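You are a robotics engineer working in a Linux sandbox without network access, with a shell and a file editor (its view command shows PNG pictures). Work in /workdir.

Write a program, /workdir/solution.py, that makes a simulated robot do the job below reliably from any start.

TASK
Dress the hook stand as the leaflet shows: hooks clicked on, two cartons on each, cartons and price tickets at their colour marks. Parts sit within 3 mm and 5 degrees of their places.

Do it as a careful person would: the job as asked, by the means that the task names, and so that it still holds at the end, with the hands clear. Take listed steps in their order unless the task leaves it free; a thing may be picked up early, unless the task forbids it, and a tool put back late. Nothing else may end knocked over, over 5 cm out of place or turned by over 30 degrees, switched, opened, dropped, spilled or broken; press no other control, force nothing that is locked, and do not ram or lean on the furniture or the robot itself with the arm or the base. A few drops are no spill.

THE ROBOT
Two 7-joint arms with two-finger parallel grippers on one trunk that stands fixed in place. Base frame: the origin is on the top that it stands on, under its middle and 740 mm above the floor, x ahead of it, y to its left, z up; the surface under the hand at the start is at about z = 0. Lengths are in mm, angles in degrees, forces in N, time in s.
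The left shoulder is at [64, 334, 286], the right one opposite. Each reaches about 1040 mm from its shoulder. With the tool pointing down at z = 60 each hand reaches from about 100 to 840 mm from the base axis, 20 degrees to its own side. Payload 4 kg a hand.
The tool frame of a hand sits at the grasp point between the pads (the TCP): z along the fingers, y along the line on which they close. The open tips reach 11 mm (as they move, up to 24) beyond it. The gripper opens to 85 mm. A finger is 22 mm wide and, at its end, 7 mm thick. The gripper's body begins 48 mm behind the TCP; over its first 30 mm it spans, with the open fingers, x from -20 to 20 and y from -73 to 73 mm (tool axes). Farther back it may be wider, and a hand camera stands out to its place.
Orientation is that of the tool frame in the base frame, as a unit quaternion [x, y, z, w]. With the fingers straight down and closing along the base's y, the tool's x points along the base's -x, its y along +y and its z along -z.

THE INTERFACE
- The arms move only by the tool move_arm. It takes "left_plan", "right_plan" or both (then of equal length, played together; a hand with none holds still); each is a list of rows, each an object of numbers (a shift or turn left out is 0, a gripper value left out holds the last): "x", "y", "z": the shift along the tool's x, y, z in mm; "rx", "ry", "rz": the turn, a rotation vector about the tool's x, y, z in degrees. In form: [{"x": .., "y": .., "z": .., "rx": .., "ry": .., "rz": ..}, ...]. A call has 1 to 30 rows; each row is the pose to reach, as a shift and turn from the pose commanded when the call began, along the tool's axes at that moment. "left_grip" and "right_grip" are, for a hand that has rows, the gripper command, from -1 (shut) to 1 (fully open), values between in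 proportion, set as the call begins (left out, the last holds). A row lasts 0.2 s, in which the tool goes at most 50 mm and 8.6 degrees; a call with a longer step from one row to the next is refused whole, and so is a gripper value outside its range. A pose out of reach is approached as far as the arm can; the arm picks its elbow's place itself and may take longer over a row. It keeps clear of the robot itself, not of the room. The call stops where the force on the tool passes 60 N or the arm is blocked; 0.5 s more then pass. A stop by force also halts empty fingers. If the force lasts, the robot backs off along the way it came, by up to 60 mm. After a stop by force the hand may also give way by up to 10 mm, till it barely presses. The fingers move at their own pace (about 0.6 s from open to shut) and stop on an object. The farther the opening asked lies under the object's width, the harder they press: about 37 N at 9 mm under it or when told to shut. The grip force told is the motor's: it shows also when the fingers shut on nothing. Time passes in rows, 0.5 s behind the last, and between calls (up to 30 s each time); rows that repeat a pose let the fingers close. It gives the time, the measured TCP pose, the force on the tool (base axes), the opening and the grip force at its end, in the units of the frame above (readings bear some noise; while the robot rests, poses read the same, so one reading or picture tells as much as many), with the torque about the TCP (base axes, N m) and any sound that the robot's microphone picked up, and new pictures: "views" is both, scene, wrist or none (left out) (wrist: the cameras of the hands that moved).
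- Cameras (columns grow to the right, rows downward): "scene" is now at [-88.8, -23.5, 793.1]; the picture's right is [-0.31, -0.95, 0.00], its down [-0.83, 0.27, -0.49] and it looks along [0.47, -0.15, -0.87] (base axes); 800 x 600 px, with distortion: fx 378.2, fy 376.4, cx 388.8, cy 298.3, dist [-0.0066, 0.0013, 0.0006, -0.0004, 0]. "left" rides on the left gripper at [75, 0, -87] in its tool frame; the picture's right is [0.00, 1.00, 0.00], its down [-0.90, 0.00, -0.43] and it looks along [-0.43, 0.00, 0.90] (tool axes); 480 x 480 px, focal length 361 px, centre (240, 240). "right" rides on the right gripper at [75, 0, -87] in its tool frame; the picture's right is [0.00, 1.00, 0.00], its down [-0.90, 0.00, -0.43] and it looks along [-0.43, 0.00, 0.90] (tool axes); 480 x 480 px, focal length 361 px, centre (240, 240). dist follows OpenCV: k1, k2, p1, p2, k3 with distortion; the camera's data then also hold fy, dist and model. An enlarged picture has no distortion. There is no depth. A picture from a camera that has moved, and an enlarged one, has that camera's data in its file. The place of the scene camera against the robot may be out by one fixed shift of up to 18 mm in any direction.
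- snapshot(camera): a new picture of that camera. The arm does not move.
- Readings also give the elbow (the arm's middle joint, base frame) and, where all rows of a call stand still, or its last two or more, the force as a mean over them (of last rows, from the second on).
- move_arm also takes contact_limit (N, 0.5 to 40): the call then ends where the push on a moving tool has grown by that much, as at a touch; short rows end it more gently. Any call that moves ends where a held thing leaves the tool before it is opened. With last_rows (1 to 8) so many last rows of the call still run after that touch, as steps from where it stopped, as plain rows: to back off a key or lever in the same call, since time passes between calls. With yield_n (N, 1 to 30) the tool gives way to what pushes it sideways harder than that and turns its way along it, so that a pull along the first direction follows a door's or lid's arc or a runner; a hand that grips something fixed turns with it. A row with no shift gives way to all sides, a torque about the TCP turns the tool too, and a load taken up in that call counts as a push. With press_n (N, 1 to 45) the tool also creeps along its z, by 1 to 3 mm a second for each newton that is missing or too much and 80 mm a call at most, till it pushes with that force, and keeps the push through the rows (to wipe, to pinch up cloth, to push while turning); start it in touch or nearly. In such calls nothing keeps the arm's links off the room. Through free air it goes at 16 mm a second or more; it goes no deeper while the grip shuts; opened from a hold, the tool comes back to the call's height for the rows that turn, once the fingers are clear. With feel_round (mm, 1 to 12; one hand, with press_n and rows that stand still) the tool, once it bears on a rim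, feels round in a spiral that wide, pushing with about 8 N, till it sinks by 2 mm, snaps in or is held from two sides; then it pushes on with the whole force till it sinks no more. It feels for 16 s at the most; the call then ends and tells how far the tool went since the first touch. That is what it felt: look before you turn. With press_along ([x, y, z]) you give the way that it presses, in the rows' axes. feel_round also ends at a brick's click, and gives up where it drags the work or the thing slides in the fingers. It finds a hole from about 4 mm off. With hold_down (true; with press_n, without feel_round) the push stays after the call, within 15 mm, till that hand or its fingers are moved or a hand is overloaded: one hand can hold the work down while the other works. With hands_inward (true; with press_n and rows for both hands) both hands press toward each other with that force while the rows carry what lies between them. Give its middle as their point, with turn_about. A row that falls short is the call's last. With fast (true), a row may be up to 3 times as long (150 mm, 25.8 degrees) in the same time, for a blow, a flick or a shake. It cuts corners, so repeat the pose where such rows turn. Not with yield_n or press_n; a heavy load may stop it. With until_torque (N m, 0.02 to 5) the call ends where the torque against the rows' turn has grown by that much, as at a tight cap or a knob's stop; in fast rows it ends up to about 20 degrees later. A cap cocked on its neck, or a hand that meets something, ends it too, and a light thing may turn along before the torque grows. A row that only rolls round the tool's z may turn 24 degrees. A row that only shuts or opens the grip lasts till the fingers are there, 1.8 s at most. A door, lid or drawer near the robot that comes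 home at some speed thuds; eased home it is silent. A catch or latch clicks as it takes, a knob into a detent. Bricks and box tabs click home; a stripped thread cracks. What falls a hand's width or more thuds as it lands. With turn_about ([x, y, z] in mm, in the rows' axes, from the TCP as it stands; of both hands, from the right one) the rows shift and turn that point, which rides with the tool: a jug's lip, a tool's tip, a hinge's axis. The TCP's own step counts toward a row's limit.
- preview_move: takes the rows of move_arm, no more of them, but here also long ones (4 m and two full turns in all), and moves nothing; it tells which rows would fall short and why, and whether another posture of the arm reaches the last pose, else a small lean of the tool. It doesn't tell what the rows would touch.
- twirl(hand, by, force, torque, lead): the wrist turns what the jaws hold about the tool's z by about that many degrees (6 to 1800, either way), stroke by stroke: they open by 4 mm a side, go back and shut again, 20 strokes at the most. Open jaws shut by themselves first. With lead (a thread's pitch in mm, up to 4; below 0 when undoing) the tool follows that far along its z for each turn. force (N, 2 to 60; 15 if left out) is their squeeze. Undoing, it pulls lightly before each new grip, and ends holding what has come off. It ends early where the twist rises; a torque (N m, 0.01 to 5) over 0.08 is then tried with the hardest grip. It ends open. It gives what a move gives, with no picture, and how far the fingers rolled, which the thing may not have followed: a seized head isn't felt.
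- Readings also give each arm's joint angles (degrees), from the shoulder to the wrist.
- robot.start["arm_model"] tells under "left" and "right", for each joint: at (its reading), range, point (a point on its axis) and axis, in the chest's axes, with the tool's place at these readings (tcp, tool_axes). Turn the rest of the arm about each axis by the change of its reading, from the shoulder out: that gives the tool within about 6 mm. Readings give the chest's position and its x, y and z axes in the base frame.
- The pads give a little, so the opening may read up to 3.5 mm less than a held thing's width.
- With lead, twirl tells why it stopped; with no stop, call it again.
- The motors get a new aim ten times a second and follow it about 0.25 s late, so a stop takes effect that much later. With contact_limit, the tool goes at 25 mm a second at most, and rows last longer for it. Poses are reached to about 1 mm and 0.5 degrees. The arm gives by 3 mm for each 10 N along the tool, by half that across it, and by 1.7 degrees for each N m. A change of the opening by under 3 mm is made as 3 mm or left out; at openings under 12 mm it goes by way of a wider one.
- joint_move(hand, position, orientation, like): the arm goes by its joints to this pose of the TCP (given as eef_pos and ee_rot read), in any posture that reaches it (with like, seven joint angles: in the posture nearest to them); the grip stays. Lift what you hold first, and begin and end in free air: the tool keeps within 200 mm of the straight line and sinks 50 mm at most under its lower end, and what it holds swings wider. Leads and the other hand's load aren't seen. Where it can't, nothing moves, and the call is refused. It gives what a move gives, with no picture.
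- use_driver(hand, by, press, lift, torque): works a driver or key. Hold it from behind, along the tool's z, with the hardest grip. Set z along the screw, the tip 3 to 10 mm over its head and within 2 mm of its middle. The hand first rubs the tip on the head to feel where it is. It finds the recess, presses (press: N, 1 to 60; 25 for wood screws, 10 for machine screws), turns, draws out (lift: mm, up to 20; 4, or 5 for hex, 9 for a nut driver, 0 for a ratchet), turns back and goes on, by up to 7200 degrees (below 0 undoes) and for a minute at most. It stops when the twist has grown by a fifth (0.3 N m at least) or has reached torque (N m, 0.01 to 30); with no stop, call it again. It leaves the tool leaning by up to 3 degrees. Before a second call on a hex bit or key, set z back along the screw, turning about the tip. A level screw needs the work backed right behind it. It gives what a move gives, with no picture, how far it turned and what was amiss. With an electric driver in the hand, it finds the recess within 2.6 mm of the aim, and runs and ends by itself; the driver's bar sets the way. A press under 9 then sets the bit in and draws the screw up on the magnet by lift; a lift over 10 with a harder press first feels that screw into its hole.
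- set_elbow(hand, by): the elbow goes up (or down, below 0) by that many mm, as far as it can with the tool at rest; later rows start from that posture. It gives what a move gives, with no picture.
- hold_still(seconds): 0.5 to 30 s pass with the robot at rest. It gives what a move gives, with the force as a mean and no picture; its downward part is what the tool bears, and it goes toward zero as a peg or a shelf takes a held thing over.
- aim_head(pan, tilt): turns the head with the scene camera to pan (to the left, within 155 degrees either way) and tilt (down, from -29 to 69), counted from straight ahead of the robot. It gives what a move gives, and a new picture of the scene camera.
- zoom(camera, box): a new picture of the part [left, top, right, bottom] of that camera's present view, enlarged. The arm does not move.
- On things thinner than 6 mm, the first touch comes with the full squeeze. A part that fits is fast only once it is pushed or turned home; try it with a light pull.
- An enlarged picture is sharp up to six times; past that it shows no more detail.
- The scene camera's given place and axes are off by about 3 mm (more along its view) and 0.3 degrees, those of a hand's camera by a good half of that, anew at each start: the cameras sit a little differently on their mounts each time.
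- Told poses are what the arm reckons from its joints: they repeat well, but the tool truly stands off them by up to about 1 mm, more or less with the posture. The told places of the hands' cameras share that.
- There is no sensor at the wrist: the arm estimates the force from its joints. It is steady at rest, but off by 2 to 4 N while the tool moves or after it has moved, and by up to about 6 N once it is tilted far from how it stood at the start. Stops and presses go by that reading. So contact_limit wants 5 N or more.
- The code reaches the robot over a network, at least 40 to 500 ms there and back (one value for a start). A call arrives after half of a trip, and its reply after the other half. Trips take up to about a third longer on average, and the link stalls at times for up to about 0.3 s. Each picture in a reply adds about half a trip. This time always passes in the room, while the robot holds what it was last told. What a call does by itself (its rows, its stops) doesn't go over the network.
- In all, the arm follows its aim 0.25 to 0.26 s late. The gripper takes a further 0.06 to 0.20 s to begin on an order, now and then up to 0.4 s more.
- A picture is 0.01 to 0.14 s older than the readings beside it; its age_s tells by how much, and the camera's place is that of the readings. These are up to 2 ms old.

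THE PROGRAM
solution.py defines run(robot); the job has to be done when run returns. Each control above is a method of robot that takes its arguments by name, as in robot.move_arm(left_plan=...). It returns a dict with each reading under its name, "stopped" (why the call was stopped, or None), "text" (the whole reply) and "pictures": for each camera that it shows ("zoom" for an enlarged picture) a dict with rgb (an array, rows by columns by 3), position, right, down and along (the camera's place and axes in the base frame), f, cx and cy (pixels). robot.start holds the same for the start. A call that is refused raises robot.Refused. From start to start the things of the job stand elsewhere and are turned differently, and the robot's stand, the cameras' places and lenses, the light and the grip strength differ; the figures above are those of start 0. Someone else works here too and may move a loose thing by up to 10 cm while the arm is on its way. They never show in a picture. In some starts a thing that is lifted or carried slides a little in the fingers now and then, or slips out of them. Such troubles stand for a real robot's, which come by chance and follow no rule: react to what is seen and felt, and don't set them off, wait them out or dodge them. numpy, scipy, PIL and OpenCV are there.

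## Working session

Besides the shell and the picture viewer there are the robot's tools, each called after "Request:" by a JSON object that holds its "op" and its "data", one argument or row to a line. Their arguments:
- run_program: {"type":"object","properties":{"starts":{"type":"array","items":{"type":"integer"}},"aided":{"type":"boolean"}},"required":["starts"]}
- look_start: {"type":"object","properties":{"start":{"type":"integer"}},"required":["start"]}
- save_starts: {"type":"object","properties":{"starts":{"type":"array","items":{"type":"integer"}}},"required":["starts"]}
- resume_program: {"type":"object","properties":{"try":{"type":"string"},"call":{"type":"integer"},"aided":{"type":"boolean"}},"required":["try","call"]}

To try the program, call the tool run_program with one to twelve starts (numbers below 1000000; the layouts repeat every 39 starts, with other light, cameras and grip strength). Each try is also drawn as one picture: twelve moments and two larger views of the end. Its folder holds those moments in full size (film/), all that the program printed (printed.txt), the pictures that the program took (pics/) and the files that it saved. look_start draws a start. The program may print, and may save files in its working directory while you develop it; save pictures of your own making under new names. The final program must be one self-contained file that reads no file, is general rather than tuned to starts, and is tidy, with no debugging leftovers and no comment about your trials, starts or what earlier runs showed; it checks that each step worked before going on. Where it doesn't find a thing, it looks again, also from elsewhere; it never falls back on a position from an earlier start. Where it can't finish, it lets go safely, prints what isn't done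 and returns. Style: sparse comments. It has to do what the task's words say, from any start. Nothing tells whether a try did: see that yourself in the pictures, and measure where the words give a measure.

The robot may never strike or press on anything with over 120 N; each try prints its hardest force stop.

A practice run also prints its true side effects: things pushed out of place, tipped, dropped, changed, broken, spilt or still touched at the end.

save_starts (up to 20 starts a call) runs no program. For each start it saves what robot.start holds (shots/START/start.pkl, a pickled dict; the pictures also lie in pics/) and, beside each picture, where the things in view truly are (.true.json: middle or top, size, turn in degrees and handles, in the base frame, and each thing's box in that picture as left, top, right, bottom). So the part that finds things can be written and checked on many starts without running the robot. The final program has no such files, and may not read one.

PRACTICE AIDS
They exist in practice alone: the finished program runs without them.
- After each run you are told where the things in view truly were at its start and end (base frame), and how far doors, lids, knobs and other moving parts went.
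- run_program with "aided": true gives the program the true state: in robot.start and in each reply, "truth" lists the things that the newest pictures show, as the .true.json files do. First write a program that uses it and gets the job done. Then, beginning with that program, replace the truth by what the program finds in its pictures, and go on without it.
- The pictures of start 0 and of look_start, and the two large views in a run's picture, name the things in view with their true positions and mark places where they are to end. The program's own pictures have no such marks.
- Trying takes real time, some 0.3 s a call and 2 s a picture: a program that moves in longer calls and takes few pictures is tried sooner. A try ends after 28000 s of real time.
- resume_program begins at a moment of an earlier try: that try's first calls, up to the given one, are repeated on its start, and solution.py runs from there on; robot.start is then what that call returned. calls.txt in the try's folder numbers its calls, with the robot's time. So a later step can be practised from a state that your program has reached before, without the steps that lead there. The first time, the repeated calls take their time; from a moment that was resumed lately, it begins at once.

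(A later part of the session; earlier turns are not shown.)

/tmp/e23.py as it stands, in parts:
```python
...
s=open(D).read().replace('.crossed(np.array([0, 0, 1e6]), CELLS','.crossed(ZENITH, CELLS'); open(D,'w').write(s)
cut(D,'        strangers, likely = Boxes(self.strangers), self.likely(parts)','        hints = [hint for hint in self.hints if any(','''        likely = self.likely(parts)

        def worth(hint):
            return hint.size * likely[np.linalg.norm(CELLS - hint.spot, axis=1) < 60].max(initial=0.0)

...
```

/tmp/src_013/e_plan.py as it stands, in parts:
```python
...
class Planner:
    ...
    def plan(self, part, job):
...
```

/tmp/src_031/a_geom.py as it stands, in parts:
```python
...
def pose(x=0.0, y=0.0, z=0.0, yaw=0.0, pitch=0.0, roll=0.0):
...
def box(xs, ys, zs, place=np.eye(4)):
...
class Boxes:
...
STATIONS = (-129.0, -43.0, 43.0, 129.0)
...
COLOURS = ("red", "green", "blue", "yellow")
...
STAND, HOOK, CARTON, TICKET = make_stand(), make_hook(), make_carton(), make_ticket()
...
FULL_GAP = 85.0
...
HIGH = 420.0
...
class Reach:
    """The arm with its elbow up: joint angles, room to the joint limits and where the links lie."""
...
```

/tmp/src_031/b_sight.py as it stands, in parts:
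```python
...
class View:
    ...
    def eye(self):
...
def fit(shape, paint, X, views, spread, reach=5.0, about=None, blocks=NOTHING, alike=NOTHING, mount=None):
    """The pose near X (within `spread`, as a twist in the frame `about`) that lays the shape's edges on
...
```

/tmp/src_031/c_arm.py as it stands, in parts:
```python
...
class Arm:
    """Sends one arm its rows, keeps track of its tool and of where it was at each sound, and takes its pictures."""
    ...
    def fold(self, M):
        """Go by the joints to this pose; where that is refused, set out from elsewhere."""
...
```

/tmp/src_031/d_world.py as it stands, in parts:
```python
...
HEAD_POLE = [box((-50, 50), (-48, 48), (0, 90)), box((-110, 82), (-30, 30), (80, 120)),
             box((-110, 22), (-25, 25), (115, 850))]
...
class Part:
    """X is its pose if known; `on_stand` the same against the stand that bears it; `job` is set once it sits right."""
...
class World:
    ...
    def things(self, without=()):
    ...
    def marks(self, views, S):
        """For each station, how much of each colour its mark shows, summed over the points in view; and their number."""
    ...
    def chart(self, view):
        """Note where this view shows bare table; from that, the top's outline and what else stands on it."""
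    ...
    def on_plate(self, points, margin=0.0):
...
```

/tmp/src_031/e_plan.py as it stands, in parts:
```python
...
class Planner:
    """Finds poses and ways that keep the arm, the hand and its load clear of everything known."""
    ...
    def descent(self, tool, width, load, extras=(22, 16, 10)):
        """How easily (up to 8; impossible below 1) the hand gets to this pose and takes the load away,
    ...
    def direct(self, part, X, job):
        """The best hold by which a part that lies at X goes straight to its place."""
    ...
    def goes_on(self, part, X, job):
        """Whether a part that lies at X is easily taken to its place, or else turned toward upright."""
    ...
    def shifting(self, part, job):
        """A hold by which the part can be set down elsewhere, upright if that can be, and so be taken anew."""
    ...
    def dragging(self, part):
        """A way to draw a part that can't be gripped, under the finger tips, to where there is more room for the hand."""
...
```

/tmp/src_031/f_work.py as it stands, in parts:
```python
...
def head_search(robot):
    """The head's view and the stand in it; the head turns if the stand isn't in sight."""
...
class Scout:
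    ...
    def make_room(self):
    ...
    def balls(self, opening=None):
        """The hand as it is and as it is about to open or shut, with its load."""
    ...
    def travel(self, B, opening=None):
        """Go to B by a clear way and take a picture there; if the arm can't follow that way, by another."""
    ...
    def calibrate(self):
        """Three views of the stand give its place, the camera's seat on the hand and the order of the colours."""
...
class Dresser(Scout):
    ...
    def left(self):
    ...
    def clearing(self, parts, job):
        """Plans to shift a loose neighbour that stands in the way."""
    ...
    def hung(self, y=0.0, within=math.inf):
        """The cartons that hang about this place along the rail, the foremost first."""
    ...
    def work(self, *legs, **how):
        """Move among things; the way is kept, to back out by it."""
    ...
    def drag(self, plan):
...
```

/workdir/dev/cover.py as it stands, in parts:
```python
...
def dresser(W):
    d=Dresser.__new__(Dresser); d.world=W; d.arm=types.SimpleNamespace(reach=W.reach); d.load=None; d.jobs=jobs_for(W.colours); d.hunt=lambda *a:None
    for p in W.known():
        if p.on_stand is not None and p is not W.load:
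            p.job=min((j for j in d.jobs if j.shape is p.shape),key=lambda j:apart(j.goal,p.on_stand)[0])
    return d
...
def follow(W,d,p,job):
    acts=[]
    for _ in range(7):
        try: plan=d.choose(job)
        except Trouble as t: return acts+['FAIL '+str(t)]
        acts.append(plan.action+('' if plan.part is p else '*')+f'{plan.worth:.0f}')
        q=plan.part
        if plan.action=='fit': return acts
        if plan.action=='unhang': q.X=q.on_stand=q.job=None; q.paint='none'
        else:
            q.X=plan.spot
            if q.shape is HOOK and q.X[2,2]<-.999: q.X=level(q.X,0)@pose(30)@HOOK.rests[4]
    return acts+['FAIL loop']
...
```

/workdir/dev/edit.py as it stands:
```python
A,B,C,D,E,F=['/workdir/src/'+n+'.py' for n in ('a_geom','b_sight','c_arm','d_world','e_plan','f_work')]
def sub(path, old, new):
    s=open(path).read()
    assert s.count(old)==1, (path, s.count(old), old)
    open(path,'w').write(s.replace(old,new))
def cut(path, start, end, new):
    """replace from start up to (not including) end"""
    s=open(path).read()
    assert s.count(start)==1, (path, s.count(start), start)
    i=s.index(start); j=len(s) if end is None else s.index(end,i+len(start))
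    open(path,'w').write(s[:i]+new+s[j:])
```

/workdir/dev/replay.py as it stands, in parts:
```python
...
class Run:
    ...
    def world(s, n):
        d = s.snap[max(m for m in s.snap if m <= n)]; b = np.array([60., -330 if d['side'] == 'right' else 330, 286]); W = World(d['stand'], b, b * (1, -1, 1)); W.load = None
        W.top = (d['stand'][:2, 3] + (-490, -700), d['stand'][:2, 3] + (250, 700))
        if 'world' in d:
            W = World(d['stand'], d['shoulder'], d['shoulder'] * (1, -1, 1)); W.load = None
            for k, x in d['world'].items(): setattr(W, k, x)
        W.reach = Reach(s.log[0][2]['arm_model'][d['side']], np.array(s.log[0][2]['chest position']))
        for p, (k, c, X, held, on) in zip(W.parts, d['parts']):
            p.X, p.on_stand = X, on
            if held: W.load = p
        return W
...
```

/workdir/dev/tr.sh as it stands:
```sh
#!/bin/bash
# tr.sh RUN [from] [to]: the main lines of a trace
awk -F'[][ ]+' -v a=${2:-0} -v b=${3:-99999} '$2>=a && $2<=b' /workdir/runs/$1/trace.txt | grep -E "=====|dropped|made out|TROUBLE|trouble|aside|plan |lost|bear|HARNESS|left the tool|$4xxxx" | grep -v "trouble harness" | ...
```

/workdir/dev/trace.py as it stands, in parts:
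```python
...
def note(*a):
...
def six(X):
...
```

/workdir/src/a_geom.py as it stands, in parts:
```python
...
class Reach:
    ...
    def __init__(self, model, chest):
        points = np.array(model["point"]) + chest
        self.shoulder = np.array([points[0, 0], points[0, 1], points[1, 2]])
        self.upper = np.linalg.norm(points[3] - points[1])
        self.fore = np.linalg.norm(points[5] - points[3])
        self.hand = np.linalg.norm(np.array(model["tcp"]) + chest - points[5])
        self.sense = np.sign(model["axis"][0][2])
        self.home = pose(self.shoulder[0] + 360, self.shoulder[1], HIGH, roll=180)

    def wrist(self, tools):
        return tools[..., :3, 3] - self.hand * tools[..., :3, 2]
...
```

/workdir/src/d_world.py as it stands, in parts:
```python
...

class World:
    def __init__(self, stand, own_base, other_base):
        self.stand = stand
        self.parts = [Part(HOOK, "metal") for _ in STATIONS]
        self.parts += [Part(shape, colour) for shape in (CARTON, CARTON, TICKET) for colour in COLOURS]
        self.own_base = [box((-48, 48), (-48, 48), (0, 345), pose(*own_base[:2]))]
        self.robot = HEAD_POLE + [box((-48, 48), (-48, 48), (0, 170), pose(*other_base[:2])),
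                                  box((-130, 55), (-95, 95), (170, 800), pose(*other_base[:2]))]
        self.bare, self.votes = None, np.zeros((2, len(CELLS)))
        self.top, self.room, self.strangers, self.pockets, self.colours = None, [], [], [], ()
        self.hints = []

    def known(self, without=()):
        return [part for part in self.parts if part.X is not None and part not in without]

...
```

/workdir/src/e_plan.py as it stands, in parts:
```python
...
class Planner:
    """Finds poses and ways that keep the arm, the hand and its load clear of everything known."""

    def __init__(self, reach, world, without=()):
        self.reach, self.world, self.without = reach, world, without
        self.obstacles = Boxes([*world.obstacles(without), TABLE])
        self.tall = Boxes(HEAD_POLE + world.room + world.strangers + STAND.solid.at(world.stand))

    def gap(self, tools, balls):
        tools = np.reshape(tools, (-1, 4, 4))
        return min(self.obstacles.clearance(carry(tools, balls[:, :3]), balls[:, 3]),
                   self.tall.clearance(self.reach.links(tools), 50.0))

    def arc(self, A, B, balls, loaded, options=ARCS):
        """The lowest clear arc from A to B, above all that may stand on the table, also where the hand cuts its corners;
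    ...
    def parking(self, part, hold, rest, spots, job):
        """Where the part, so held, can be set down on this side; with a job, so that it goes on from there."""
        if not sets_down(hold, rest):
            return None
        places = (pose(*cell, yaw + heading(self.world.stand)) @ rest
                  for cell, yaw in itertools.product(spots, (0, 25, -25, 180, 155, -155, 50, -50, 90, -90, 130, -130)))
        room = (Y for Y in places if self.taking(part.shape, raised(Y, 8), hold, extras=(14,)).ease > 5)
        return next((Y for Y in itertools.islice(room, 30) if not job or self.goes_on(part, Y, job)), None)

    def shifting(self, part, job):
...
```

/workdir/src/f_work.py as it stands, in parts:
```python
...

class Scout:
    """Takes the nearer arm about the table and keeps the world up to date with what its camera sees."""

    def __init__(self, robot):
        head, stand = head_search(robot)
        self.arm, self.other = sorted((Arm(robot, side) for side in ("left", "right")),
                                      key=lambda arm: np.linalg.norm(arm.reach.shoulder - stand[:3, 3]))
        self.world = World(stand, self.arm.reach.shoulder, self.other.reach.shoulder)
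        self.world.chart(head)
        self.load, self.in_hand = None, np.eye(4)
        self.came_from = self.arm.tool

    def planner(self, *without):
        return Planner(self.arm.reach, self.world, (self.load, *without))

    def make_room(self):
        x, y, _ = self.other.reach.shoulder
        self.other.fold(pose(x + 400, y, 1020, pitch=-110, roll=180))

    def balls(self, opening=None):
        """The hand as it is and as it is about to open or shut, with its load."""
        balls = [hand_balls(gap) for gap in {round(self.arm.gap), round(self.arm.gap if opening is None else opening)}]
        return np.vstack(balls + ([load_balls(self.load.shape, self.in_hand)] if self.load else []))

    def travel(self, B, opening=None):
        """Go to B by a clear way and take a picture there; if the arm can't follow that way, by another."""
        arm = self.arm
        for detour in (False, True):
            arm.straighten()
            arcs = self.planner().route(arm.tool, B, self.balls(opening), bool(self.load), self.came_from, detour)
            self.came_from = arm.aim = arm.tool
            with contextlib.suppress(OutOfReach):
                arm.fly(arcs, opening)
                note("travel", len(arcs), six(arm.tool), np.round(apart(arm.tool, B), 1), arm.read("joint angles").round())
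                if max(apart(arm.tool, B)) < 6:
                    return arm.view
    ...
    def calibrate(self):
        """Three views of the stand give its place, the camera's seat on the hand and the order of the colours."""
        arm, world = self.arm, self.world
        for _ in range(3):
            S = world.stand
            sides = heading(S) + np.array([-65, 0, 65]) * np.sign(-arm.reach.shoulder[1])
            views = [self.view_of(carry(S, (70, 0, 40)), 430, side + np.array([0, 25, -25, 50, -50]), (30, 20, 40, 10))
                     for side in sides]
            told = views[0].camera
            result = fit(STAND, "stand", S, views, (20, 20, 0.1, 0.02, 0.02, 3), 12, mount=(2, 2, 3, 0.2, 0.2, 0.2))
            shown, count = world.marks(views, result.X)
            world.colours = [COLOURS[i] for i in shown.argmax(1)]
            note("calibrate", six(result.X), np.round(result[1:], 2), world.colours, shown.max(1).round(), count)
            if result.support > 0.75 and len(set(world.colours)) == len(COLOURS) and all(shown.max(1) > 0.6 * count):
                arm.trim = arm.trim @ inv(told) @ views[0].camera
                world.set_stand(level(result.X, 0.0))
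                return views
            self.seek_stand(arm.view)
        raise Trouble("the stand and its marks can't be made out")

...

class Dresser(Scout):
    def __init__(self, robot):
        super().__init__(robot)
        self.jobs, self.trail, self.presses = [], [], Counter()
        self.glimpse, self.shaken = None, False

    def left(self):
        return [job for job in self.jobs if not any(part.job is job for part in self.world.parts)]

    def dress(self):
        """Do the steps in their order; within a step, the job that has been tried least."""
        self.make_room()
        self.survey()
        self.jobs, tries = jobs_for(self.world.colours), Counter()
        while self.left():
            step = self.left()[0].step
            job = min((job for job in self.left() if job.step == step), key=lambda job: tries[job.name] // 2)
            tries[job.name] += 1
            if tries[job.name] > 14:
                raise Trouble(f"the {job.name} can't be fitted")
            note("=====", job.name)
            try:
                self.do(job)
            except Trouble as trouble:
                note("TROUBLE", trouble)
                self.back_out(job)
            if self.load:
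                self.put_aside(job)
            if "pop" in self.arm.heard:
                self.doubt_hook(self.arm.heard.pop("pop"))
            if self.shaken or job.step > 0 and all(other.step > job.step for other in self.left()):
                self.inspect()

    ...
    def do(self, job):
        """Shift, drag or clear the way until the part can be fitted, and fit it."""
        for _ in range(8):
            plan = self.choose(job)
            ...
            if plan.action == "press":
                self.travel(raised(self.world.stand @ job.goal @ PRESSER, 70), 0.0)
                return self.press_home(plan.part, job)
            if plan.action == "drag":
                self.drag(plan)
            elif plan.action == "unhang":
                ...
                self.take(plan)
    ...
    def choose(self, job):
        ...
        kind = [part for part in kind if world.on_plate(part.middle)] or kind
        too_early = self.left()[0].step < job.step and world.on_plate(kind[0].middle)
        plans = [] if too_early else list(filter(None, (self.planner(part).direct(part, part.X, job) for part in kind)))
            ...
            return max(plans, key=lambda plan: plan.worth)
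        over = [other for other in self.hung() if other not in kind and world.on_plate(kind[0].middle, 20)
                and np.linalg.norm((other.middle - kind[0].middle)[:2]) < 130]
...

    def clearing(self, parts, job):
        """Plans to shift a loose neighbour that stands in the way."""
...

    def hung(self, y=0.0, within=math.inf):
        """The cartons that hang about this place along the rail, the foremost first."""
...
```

View /workdir/runs/031_start26/film.png

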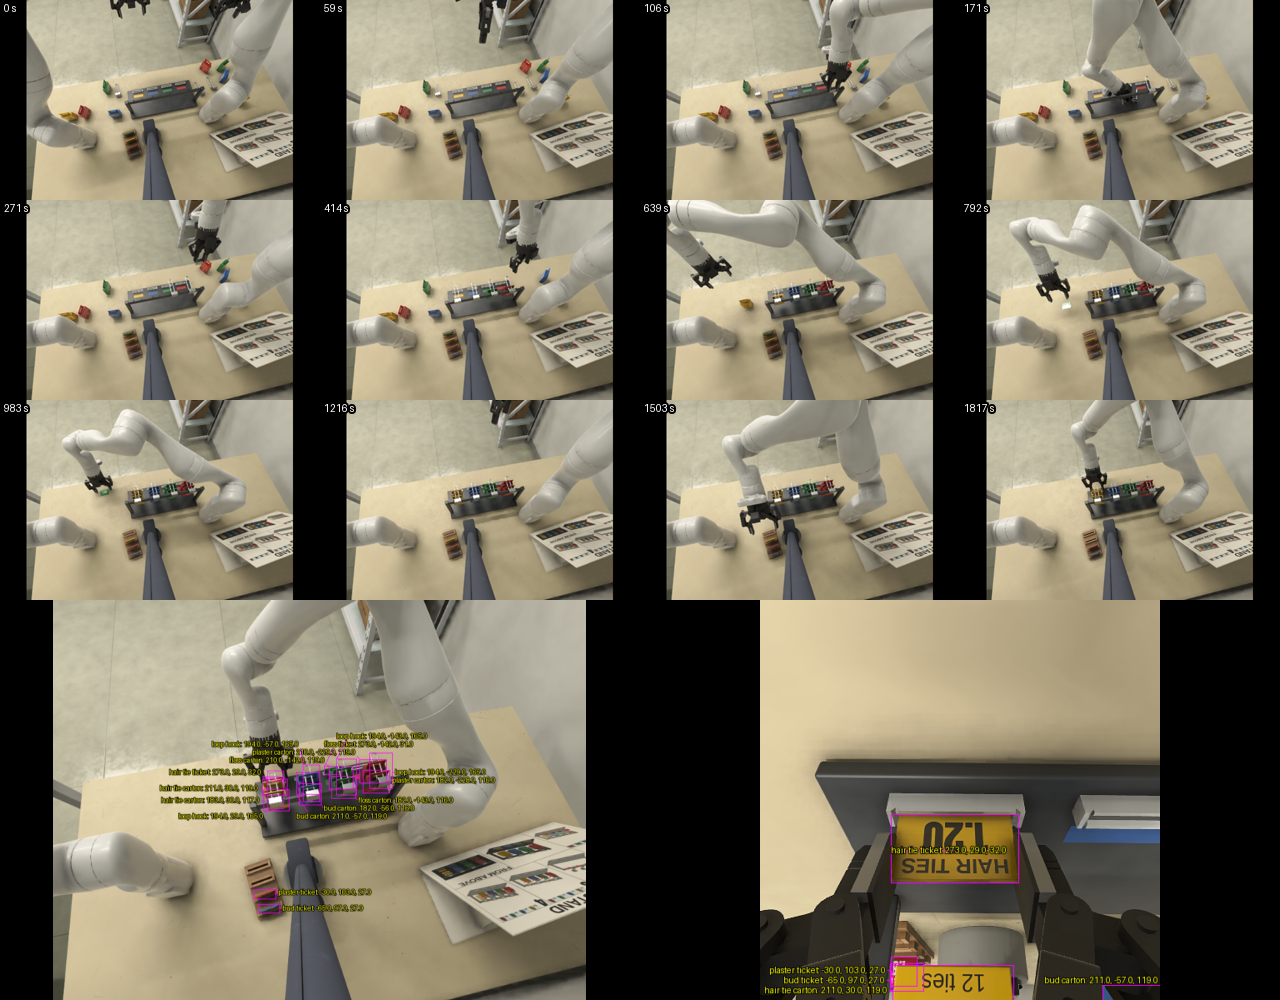

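```bash
cd /workdir && for n in 27 28 29 30 31 32 33 34 35 36 37; do echo "== $n"; dev/tr.sh 031_start$n | grep -E "TROUBLE|trouble|dropped|lost|shift|drag|unhang|aside|made out" | cut -c1-165 | head -12; done; awk -F'[][ ]+' '$2>=394 && $2<=434' runs/031_start26/trace.txt | grep -v "  try\|study" | cut -c1-170
```

```text
== 27
== 28
[162  290.6] trouble the part has slid
== 29
== 30
[ 77  154.7] plan shift metal [209.4, -581.4, 0.4, 0.7, 4.7, -0.0] 2.0 [90.0, 0.0, 180.0] (36.3, 2) [229.2, -660.0, 0.6, 0.1, 5.0, 0.0]
[245  487.4] TROUBLE there is no room for the hand
[275  542.3] plan shift yellow [196.0, -14.1, 5.9, 168.9, 0.3, 0.1] 2.0 [0.0, 0.0, 180.0] (72, 2) [140.0, 140.0, 0.0, 0.0, 0.0, 0.0]
== 31
[179  355.4] trouble the held thing left the tool
[180  357.1] dropped [ 444. -185.    0.]
[195  378.7]   made out 372 green [484.8, -186.3, 10.5, 112.0, -89.6, 58.6]
[195  378.7] plan shift green [484.8, -186.3, 10.5, 112.0, -89.6, 58.6] -4.4 [-180.0, -52.0, -180.0] (76, 2) [260.0, 20.0, 0.0, -0.1, 0.0, 0.0]
[271  526.8] plan shift green [202.7, -171.2, 7.9, -26.3, 4.7, -0.9] 0.6 [90.0, 8.0, 180.0] (25, 2) [300.0, 20.0, 0.0, -0.1, 0.0, 0.0]
[284  551.0] TROUBLE the held thing left the tool
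[286  554.8] dropped [302.  18.   0.]
[295  569.7]   made out 176 green [299.3, 19.2, -0.8, 179.5, -0.8, 0.5]
[322  624.4] plan shift yellow [172.7, -154.3, 7.8, 152.8, -0.5, -0.1] 2.0 [-90.0, 8.0, 180.0] (25, 2) [220.0, 60.0, 0.0, -0.1, 0.0, 0.0]
== 32
[ 72  144.2] trouble the held thing left the tool
[ 74  146.9] dropped [ 308. -206.    0.]
[ 85  165.6]   made out 284 metal [358.2, -252.1, 27.4, -61.0, 3.3, 92.5]
[ 85  165.6] plan shift metal [358.2, -252.1, 27.4, -61.0, 3.3, 92.5] -9.6 [-90.0, 48.0, 0.0] (36.3, 4) [397.1, -518.3, 15.5, -24.9, 4.0, 90.0]
[105  209.6] TROUBLE the held thing left the tool
[107  212.9] dropped [ 264. -487.    0.]
[116  228.4]   made out 284 metal [264.0, -479.9, -0.5, -27.2, 4.7, 0.8]
[132  257.6] plan shift metal [397.9, -518.5, 15.3, -24.7, 4.0, 89.9] -1.5 [90.0, 52.0, 180.0] (36.3, 2) [360.2, -516.5, 0.6, -49.9, 5.0, -0.0]
[143  278.8] TROUBLE there is no room to set the part down
[151  291.9] plan shift metal [350.1, -530.1, 15.5, 0.1, 4.0, 90.0] -1.2 [90.0, 52.0, 180.0] (36.3, 2) [360.2, -516.5, 0.6, -49.9, 5.0, -0.0]
[161  309.5] TROUBLE there is no room to set the part down
[169  322.1] plan shift metal [350.1, -530.1, 15.5, 0.1, 4.0, 90.0] -1.2 [90.0, 52.0, 180.0] (36.3, 2) [360.2, -516.5, 0.6, -49.9, 5.0, -0.0]
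== 33
== 34
[ 56  107.8] trouble the held thing left the tool
[ 57  109.3] dropped [ 208. -428.    0.]
[ 74  129.7]   made out 284 metal [122.3, -420.0, 0.2, 83.1, 5.5, -0.8]
[ 92  161.6] plan shift metal [122.3, -420.0, 0.2, 83.1, 5.5, -0.8] 0.7 [-90.0, 36.0, 180.0] (36.3, 2) [269.2, -580.0, 0.6, -0.1, 5.0, -0.0]
[ 98  173.3] TROUBLE the held thing left the tool
[100  175.6] dropped [ 121. -421.    0.]
[120  201.5]   made out 284 metal [137.5, -418.7, -0.0, 91.2, 5.2, -0.2]
[120  201.5] plan shift metal [137.5, -418.7, -0.0, 91.2, 5.2, -0.2] -8.9 [-90.0, 32.0, 180.0] (36.3, 2) [269.2, -580.0, 0.6, -0.1, 5.0, -0.0]
[150  254.3] plan shift metal [165.7, -399.0, -0.4, -10.0, 5.2, -0.0] 2.0 [-90.0, 36.0, 180.0] (36.3, 2) [269.2, -580.0, 0.6, -0.1, 5.0, 0.0]
[173  290.9] TROUBLE the held thing left the tool
[175  293.2] dropped [ 271. -578.    0.]
[184  308.9]   made out 284 metal [267.7, -642.9, 28.4, 57.4, 13.3, -179.4]
== 35
[204  430.7] trouble the part has slid
[213  446.8] plan shift green [422.9, 288.7, 0.3, 141.4, -0.2, 0.1] 2.0 [-90.0, -8.0, 180.0] (44, 2) [340.0, 100.0, 0.0, -0.0, 0.0, 0.0]
[303  636.0] TROUBLE the part can't be fitted as it is held
== 36
[ 73  127.6] plan shift metal [161.9, -463.7, 0.6, -3.9, 5.0, -0.1] 2.0 [-90.0, 20.0, 180.0] (36.3, 2) [189.2, -780.0, 0.6, 0.0, 5.0, 0.0]
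[173  294.1] plan shift red [235.7, 319.0, -0.2, 73.8, -0.2, 0.3] 2.0 [0.0, 0.0, 180.0] (76, 2) [180.0, 180.0, 0.0, 0.0, 0.0, 0.0]
== 37
[ 77  172.7] plan shift metal [206.0, -504.0, 0.9, -1.3, 4.9, 0.4] 2.0 [90.0, -8.0, 180.0] (36.3, 2) [229.2, -780.1, 0.6, 0.1, 5.0, 0.0]
[258  576.4] plan shift green [223.4, -116.1, 8.0, 167.6, -0.1, -0.1] 2.0 [-90.0, 4.0, 180.0] (25, 2) [220.0, 60.0, 0.0, 0.1, 0.0, 0.0]
[394  745.2] ===== green ticket
[394  745.2] plan shift green [42.3, 114.2, 7.7, 8.4, 0.4, 0.2] 2.0 [-180.0, -24.0, -180.0] (72, 2) [220.0, 220.0, 0.0, 0.2, 0.0, 0.0]
[396  751.0] travel 2 [106.5, 126.0, 238.2, 9.5, -0.5, 180.0] [1. 0.] [ 82.  24.  -3.  90.   2.  67. -76.]
[396  751.0]   part [42.1, 114.1, 7.5, 8.1, 0.6, 0.2] [ 1.   58.    0.79] 0.3
[404  765.6] travel 2 [48.2, 115.9, 133.1, -171.6, -24.6, 179.7] [1.1 0. ] [ 65.  37. -16.  97. -16.  57. 120.]
[406  771.6]   gap 50.0 24.5 [2.6 0.1]
[408  774.5]   load False [6.1, -1.0, 1.1, 0.2, -12.4, 0.7] [ 0.96 50.    1.  ] 3
[410  777.5] travel 1 [228.1, 221.7, 171.9, 179.3, -36.5, -178.9] [1.3 0.1] [ 53.  58. -13.  49. -20.  93. 121.]
[410  777.5]   load False [0.1, -0.2, 0.9, -0.0, -0.1, 0.1] [ 0.9 49.   1. ] 1
[415  785.8] plan fit green [220.0, 220.0, 0.0, 0.2, 0.0, 0.0] 24.0 [0.0, 30.0, 180.0] (72, 2) None
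[417  791.6] travel 1 [226.6, 218.1, 132.5, 0.4, 30.1, 179.9] [2.  0.3] [ 69.  56.  23.  58. -42.  90. -44.]
[417  791.6]   lost green [220.0, 220.0, 0.0, 0.2, 0.0, 0.0] [ 0.19 88.   -0.33]
[417  791.6] TROUBLE the part has gone
[418  793.4] ===== green ticket
[420  795.6] travel 1 [325.9, 221.4, 225.7, -0.3, 4.5, -179.9] [0.9 0.3] [ 75.  49.  34.  50. -28.  89. -50.]
[423  801.8] travel 1 [245.6, 87.9, 203.8, -90.1, 19.4, -179.9] [0.5 0.2] [  82.   17.   29.  113.  -31.   40. -124.]
[428  812.5] travel 1 [222.5, 216.5, 233.3, -179.6, -15.5, 180.0] [1.4 0.3] [ 56.  46. -23.  56.   1.  85. 107.]
[428  812.5]   made out 176 green [209.5, 221.1, 0.8, 136.9, -88.7, 43.4]
[428  812.5] plan fit green [209.5, 221.1, 0.8, 136.9, -88.7, 43.4] 10.6 [0.0, 47.5, 180.0] (72, 2) None
[430  816.7] travel 1 [249.3, 223.8, 132.2, 179.2, -41.9, -178.8] [2.6 0.4] [ 46.  68. -29.  42.  -9.  94. 118.]
[430  816.7]   part [209.4, 220.6, 1.5, 117.1, -89.3, 63.4] [ 1.   84.    0.73] 1.0
[432  823.6]   gap 0.0 19.4 [2.7 0.5]
[433  825.1] TROUBLE the grip missed
```

```bash
cd /workdir && python3 - <<'E'
import sys; sys.path.insert(0,'dev')
from edit import *
cut(D,'''class World:
''','''        self.bare, self.votes''','''def arm_boxes(working, folded):
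    """From the two shoulders: the working arm's base, and the rest of the robot."""
    rest = [box((-48, 48), (-48, 48), (0, 170), pose(*folded[:2])), box((-130, 55), (-95, 95), (170, 800), pose(*folded[:2]))]
    return [box((-48, 48), (-48, 48), (0, 345), pose(*working[:2]))], HEAD_POLE + rest


class World:
    def __init__(self, stand, *shoulders):
        self.stand, self.shoulders = stand, shoulders
        self.own_base, self.robot = arm_boxes(*shoulders)
        self.parts = [Part(HOOK, "metal") for _ in STATIONS]
        self.parts += [Part(shape, colour) for shape in (CARTON, CARTON, TICKET) for colour in COLOURS]
''')
sub(D,'''    def known(self, without=()):''','''    def swapped(self):
        """The same world with the other arm at work."""
        world = copy.copy(self)
        world.shoulders = self.shoulders[::-1]
        world.own_base, world.robot = arm_boxes(*world.shoulders)
        return world

    def known(self, without=()):''')
sub(E,'''    """Finds poses and ways that keep the arm, the hand and its load clear of everything known."""

    def __init__(self, reach, world, without=()):
        self.reach, self.world, self.without = reach, world, without
''','''    """Finds poses and ways that keep the arm, the hand and its load clear of everything known.
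    What this arm sets down may be taken on by the arm of the `partner`."""

    def __init__(self, reach, world, without=(), partner=None):
        self.reach, self.world, self.without, self.partner = reach, world, without, partner
''')
sub(E,'''        return next((Y for Y in itertools.islice(room, 30) if not job or self.goes_on(part, Y, job)), None)''',
'''        return next((Y for Y in itertools.islice(room, 30)
                     if not job or self.goes_on(part, Y, job) or self.partner and self.partner.goes_on(part, Y, job)), None)''')
cut(F,'''class Scout:''','''    def balls(''','''class Scout:
    """Takes one arm about the table, with the other folded out of its way, and keeps the world up to date
    with what its camera sees. It begins with the arm that is nearer to the stand."""

    def __init__(self, robot):
        head, stand = head_search(robot)
        self.arm, self.other = sorted((Arm(robot, side) for side in ("left", "right")),
                                      key=lambda arm: np.linalg.norm(arm.reach.shoulder - stand[:3, 3]))
        self.world = World(stand, self.arm.reach.shoulder, self.other.reach.shoulder)
        self.world.chart(head)
        self.load, self.in_hand = None, np.eye(4)
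        self.nearer, self.came_from = self.arm, self.arm.tool

    def planner(self, *without, idle=False):
        arm, world = (self.other, self.world.swapped()) if idle else (self.arm, self.world)
        partner = None if arm is self.nearer else self.planner(*without, idle=not idle)
        return Planner(arm.reach, world, (self.load, *without), partner)

    def swap_arms(self):
        self.travel(self.arm.reach.home, FULL_GAP)
        self.arm.fold(self.arm.reach.folded)
        self.arm, self.other, self.world = self.other, self.arm, self.world.swapped()
        self.came_from = self.arm.reach.home
        self.arm.fold(self.arm.reach.home)
        if self.arm.view is None:
            self.calibrate()

''')
sub(A,'''        self.home = pose(self.shoulder[0] + 360, self.shoulder[1], HIGH, roll=180)
''','''        self.home = pose(self.shoulder[0] + 360, self.shoulder[1], HIGH, roll=180)
        self.folded = pose(self.shoulder[0] + 400, self.shoulder[1], 1020, pitch=-110, roll=180)
''')
sub(F,'''        self.make_room()
''','''        self.other.fold(self.other.reach.folded)
''')
cut(F,'''            result = fit(STAND, "stand", S, views, (20, 20, 0.1''','''                arm.trim =''','''            result = fit(STAND, "stand", S, views, (20, 20, 0.1, 0.02, 0.02, 3), 12,
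                         blocks=Boxes(world.things()), mount=(2, 2, 3, 0.2, 0.2, 0.2))
            shown, count = world.marks(views, result.X)
            colours = [COLOURS[i] for i in shown.argmax(1)]
            plain = len(set(colours)) == len(COLOURS) and all(shown.max(1) > 0.6 * count)
            note("calibrate", six(result.X), np.round(result[1:], 2), colours, shown.max(1).round(), count)
            if result.support > 0.75 and (plain or world.colours):
                world.colours = world.colours or colours
''')
cut(F,'''        too_early = self.left()[0].step''','''        over = [other for other''','''        plan = self.best_way(kind, job)
        if plan:
            return plan
''')
cut(F,'''    def clearing(self, parts, job):''','''    def hung(self''','''    def best_way(self, parts, job):
        """The best plan for one of these parts, or a change of arms if that pays; the nearer arm is preferred."""
        for ways in (self.carries, self.clearings, self.drags):
            own = best_of(ways(parts, job, False))
            if own and own.worth > 0 and own.descent.ease > 4 and self.arm is self.nearer:
                return own
            other = best_of(ways(parts, job, True))
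            if other and (not own or other.worth > own.worth + (15 if self.arm is self.nearer else -9)):
                return other._replace(action="swap")
            if own:
                return own
        return None

    def carries(self, parts, job, idle):
        """Plans to take a part straight to its place and, if none is easy, to shift it first."""
        too_early = self.left()[0].step < job.step and self.world.on_plate(parts[0].middle)
        plans = [self.planner(part, idle=idle).direct(part, part.X, job) for part in parts if not too_early]
        if not any(plan and plan.worth > 10 for plan in plans):
            plans += [self.planner(part, idle=idle).shifting(part, job) for part in parts if part not in self.hung()]
        return plans

    def clearings(self, parts, job, idle):
        """Plans to shift a loose neighbour that stands in the way."""
        for part, other in itertools.product(parts, self.world.known(parts)):
            if part not in self.hung() and other.on_stand is None and np.linalg.norm(other.middle - part.middle) < 160:
                planner = self.planner(part, other, idle=idle)
                if planner.direct(part, part.X, job) or planner.shifting(part, job):
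                    yield self.planner(other, idle=idle).shifting(other, None)

    def drags(self, parts, _, idle):
        return [self.planner(part, idle=idle).dragging(part) for part in parts if part not in self.hung()]

''')
sub(F,'''class Dresser(Scout):''','''def best_of(plans):
    return max(filter(None, plans), key=lambda plan: plan.worth, default=None)


class Dresser(Scout):''')
sub(F,'''            if plan.action == "drag":
                self.drag(plan)''','''            if plan.action == "swap":
                self.swap_arms()
            elif plan.action == "drag":
                self.drag(plan)''')
sub('/workdir/dev/cover.py','''d.arm=types.SimpleNamespace(reach=W.reach);''','''d.arm=d.nearer=types.SimpleNamespace(reach=W.reach); d.other=types.SimpleNamespace(reach=W.reach2);''')
sub('/workdir/dev/cover.py','''        if plan.action=='unhang':''','''        if plan.action=='swap': d.arm,d.other,d.world=d.other,d.arm,d.world.swapped()
        elif plan.action=='unhang':''')
sub('/workdir/dev/cover.py','''for _ in range(7):''','''for _ in range(9):''')
sub('/workdir/dev/replay.py','''        for p, (k, c, X, held, on)''','''        W.reach2 = Reach(s.log[0][2]['arm_model']['left' if d['side'] == 'right' else 'right'], np.array(s.log[0][2]['chest position']))
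        for p, (k, c, X, held, on)''')
E
export OMP_NUM_THREADS=1; time UPTO=400 python3 dev/replay.py 031_start26 8 20 374 396
```

```text
replay ended: KeyboardInterrupt()<string>:1846: UserWarning: Gimbal lock detected. Setting third angle to zero since it is not possible to uniquely determine all angles.

real	1m15.208s
user	1m13.912s
sys	0m1.154s
```

```bash
cd /workdir && wc -l src/*.py && ls dev && grep -n "clearing\b" src/*.py; cat dev/build.sh; cat dev/cover.py
```

```text
   359 src/a_geom.py
   372 src/b_sight.py
   160 src/c_arm.py
   425 src/d_world.py
   340 src/e_plan.py
   840 src/f_work.py
  2496 total
at_stand.py
ba.py
base.py
build.sh
buildh.sh
buildr.sh
builds.sh
cover.py
cr.py
crop.py
drop.py
edit.py
inhand.py
kin.py
lib.py
meas.py
mont.py
push.py
replay.py
resume.py
slips.py
stands.json
sum.py
t3.py
tr.sh
trace.py
#!/bin/bash
# build.sh [extra file]: development build with tracing
cd /workdir
python3 - "$@" <<'PY'
import glob,sys
parts=[open(f).read() for f in sorted(glob.glob('src/*.py'))+sys.argv[1:]]
open('solution.py','w').write('\n\n'.join(parts)+open('dev/trace.py').read())
PY
python3 -m py_compile solution.py
"""cover.py SEED N RUN...: drops parts at random in replayed worlds and follows the planner until it fits them."""
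import sys,time,types; sys.path.insert(0,'/workdir/dev')
from replay import *
import warnings; warnings.simplefilter('ignore')
def dresser(W):
    d=Dresser.__new__(Dresser); d.world=W; d.arm=d.nearer=types.SimpleNamespace(reach=W.reach); d.other=types.SimpleNamespace(reach=W.reach2); d.load=None; d.jobs=jobs_for(W.colours); d.hunt=lambda *a:None
    for p in W.known():
        if p.on_stand is not None and p is not W.load:
            p.job=min((j for j in d.jobs if j.shape is p.shape),key=lambda j:apart(j.goal,p.on_stand)[0])
    return d
def case(r,seed):
    g=np.random.default_rng(seed)
    ns=sorted(r.snap); held=[n for a,n in zip(ns,ns[1:]) if any(p[3] for p in r.snap[n]['parts']) and not any(p[3] for p in r.snap[a]['parts'])]
    n=int(g.choice(held)); W=r.world(n); d=dresser(W); p=W.load
    job=[j for j in d.left() if j.shape is p.shape and j.paint==p.paint]
    if not job: return None
    if os.environ.get('ONLY') and SH[os.environ['ONLY']] is not p.shape: return None
    job=job[0]; a=p.middle*(1,1,0); b=(W.stand@job.near)[:3,3]*(1,1,0)
    obst=W.obstacles([p])
    for _ in range(200):
        xy=a+(b-a)*np.clip(g.uniform(-.3,1.1),0,1)+g.normal(0,45,3)*(1,1,0)
        yaw=g.uniform(-180,180)
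        if os.environ.get('NEAR'):
            x={HOOK:g.normal(20,55),CARTON:g.uniform(25,150),TICKET:g.normal(110,45)}[p.shape]
            xy=carry(W.stand,(x,job.goal[1,3]+g.normal(0,30),0))*(1,1,0)
            if p.shape is CARTON and g.random()<.5: yaw=heading(W.stand)+g.normal(0,8)
        rests=[x for x in p.shape.rests if not (p.shape is TICKET and x[2,2]>.9)]
        if p.shape is HOOK: rests=[rests[i] for i in (0,0,0,1,2,3,4,4)]
        if p.shape is CARTON: rests=[rests[i] for i in (0,0,1,1,1,2)]
        X=pose(*xy,yaw)@rests[g.integers(len(rests))]
        if W.on_plate(carry(X,p.shape.middle)): X=raised(X,PLATE)
        if W.depth_on_top(xy)>25 and obst.clearance(carry(X,p.shape.hull),0.)>-0.3 and obst.clearance(carry(X,p.shape.inner),0.)>0: break
    else: return None
    p.X=X; p.on_stand=None; p.job=None; W.load=None
    for q in W.parts:
        if q is not p and q.shape is p.shape and q.paint==p.paint and q.job is None: q.paint='none'
    return n,W,d,p,job
def follow(W,d,p,job):
    acts=[]
    for _ in range(9):
        try: plan=d.choose(job)
        except Trouble as t: return acts+['FAIL '+str(t)]
        acts.append(plan.action+('' if plan.part is p else '*')+f'{plan.worth:.0f}')
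        q=plan.part
        if plan.action=='fit': return acts
        if plan.action=='swap': d.arm,d.other,d.world=d.other,d.arm,d.world.swapped()
        elif plan.action=='unhang': q.X=q.on_stand=q.job=None; q.paint='none'
        else:
            q.X=plan.spot
            if q.shape is HOOK and q.X[2,2]<-.999: q.X=level(q.X,0)@pose(30)@HOOK.rests[4]
    return acts+['FAIL loop']
if __name__=='__main__':
    seed,N=int(sys.argv[1]),int(sys.argv[2]); runs={k:Run(k) for k in sys.argv[3:]}
    for s in range(seed,seed+N):
        k=list(runs)[s%len(runs)]; c=case(runs[k],s)
        if not c: continue
        n,W,d,p,job=c; X=p.X; t=time.process_time(); acts=follow(W,d,p,job)
        print(s,k,n,job.name,six(inv(W.stand)@X),'edge',round(W.depth_on_top(X[:3,3])),acts,round(time.process_time()-t),flush=True)
```

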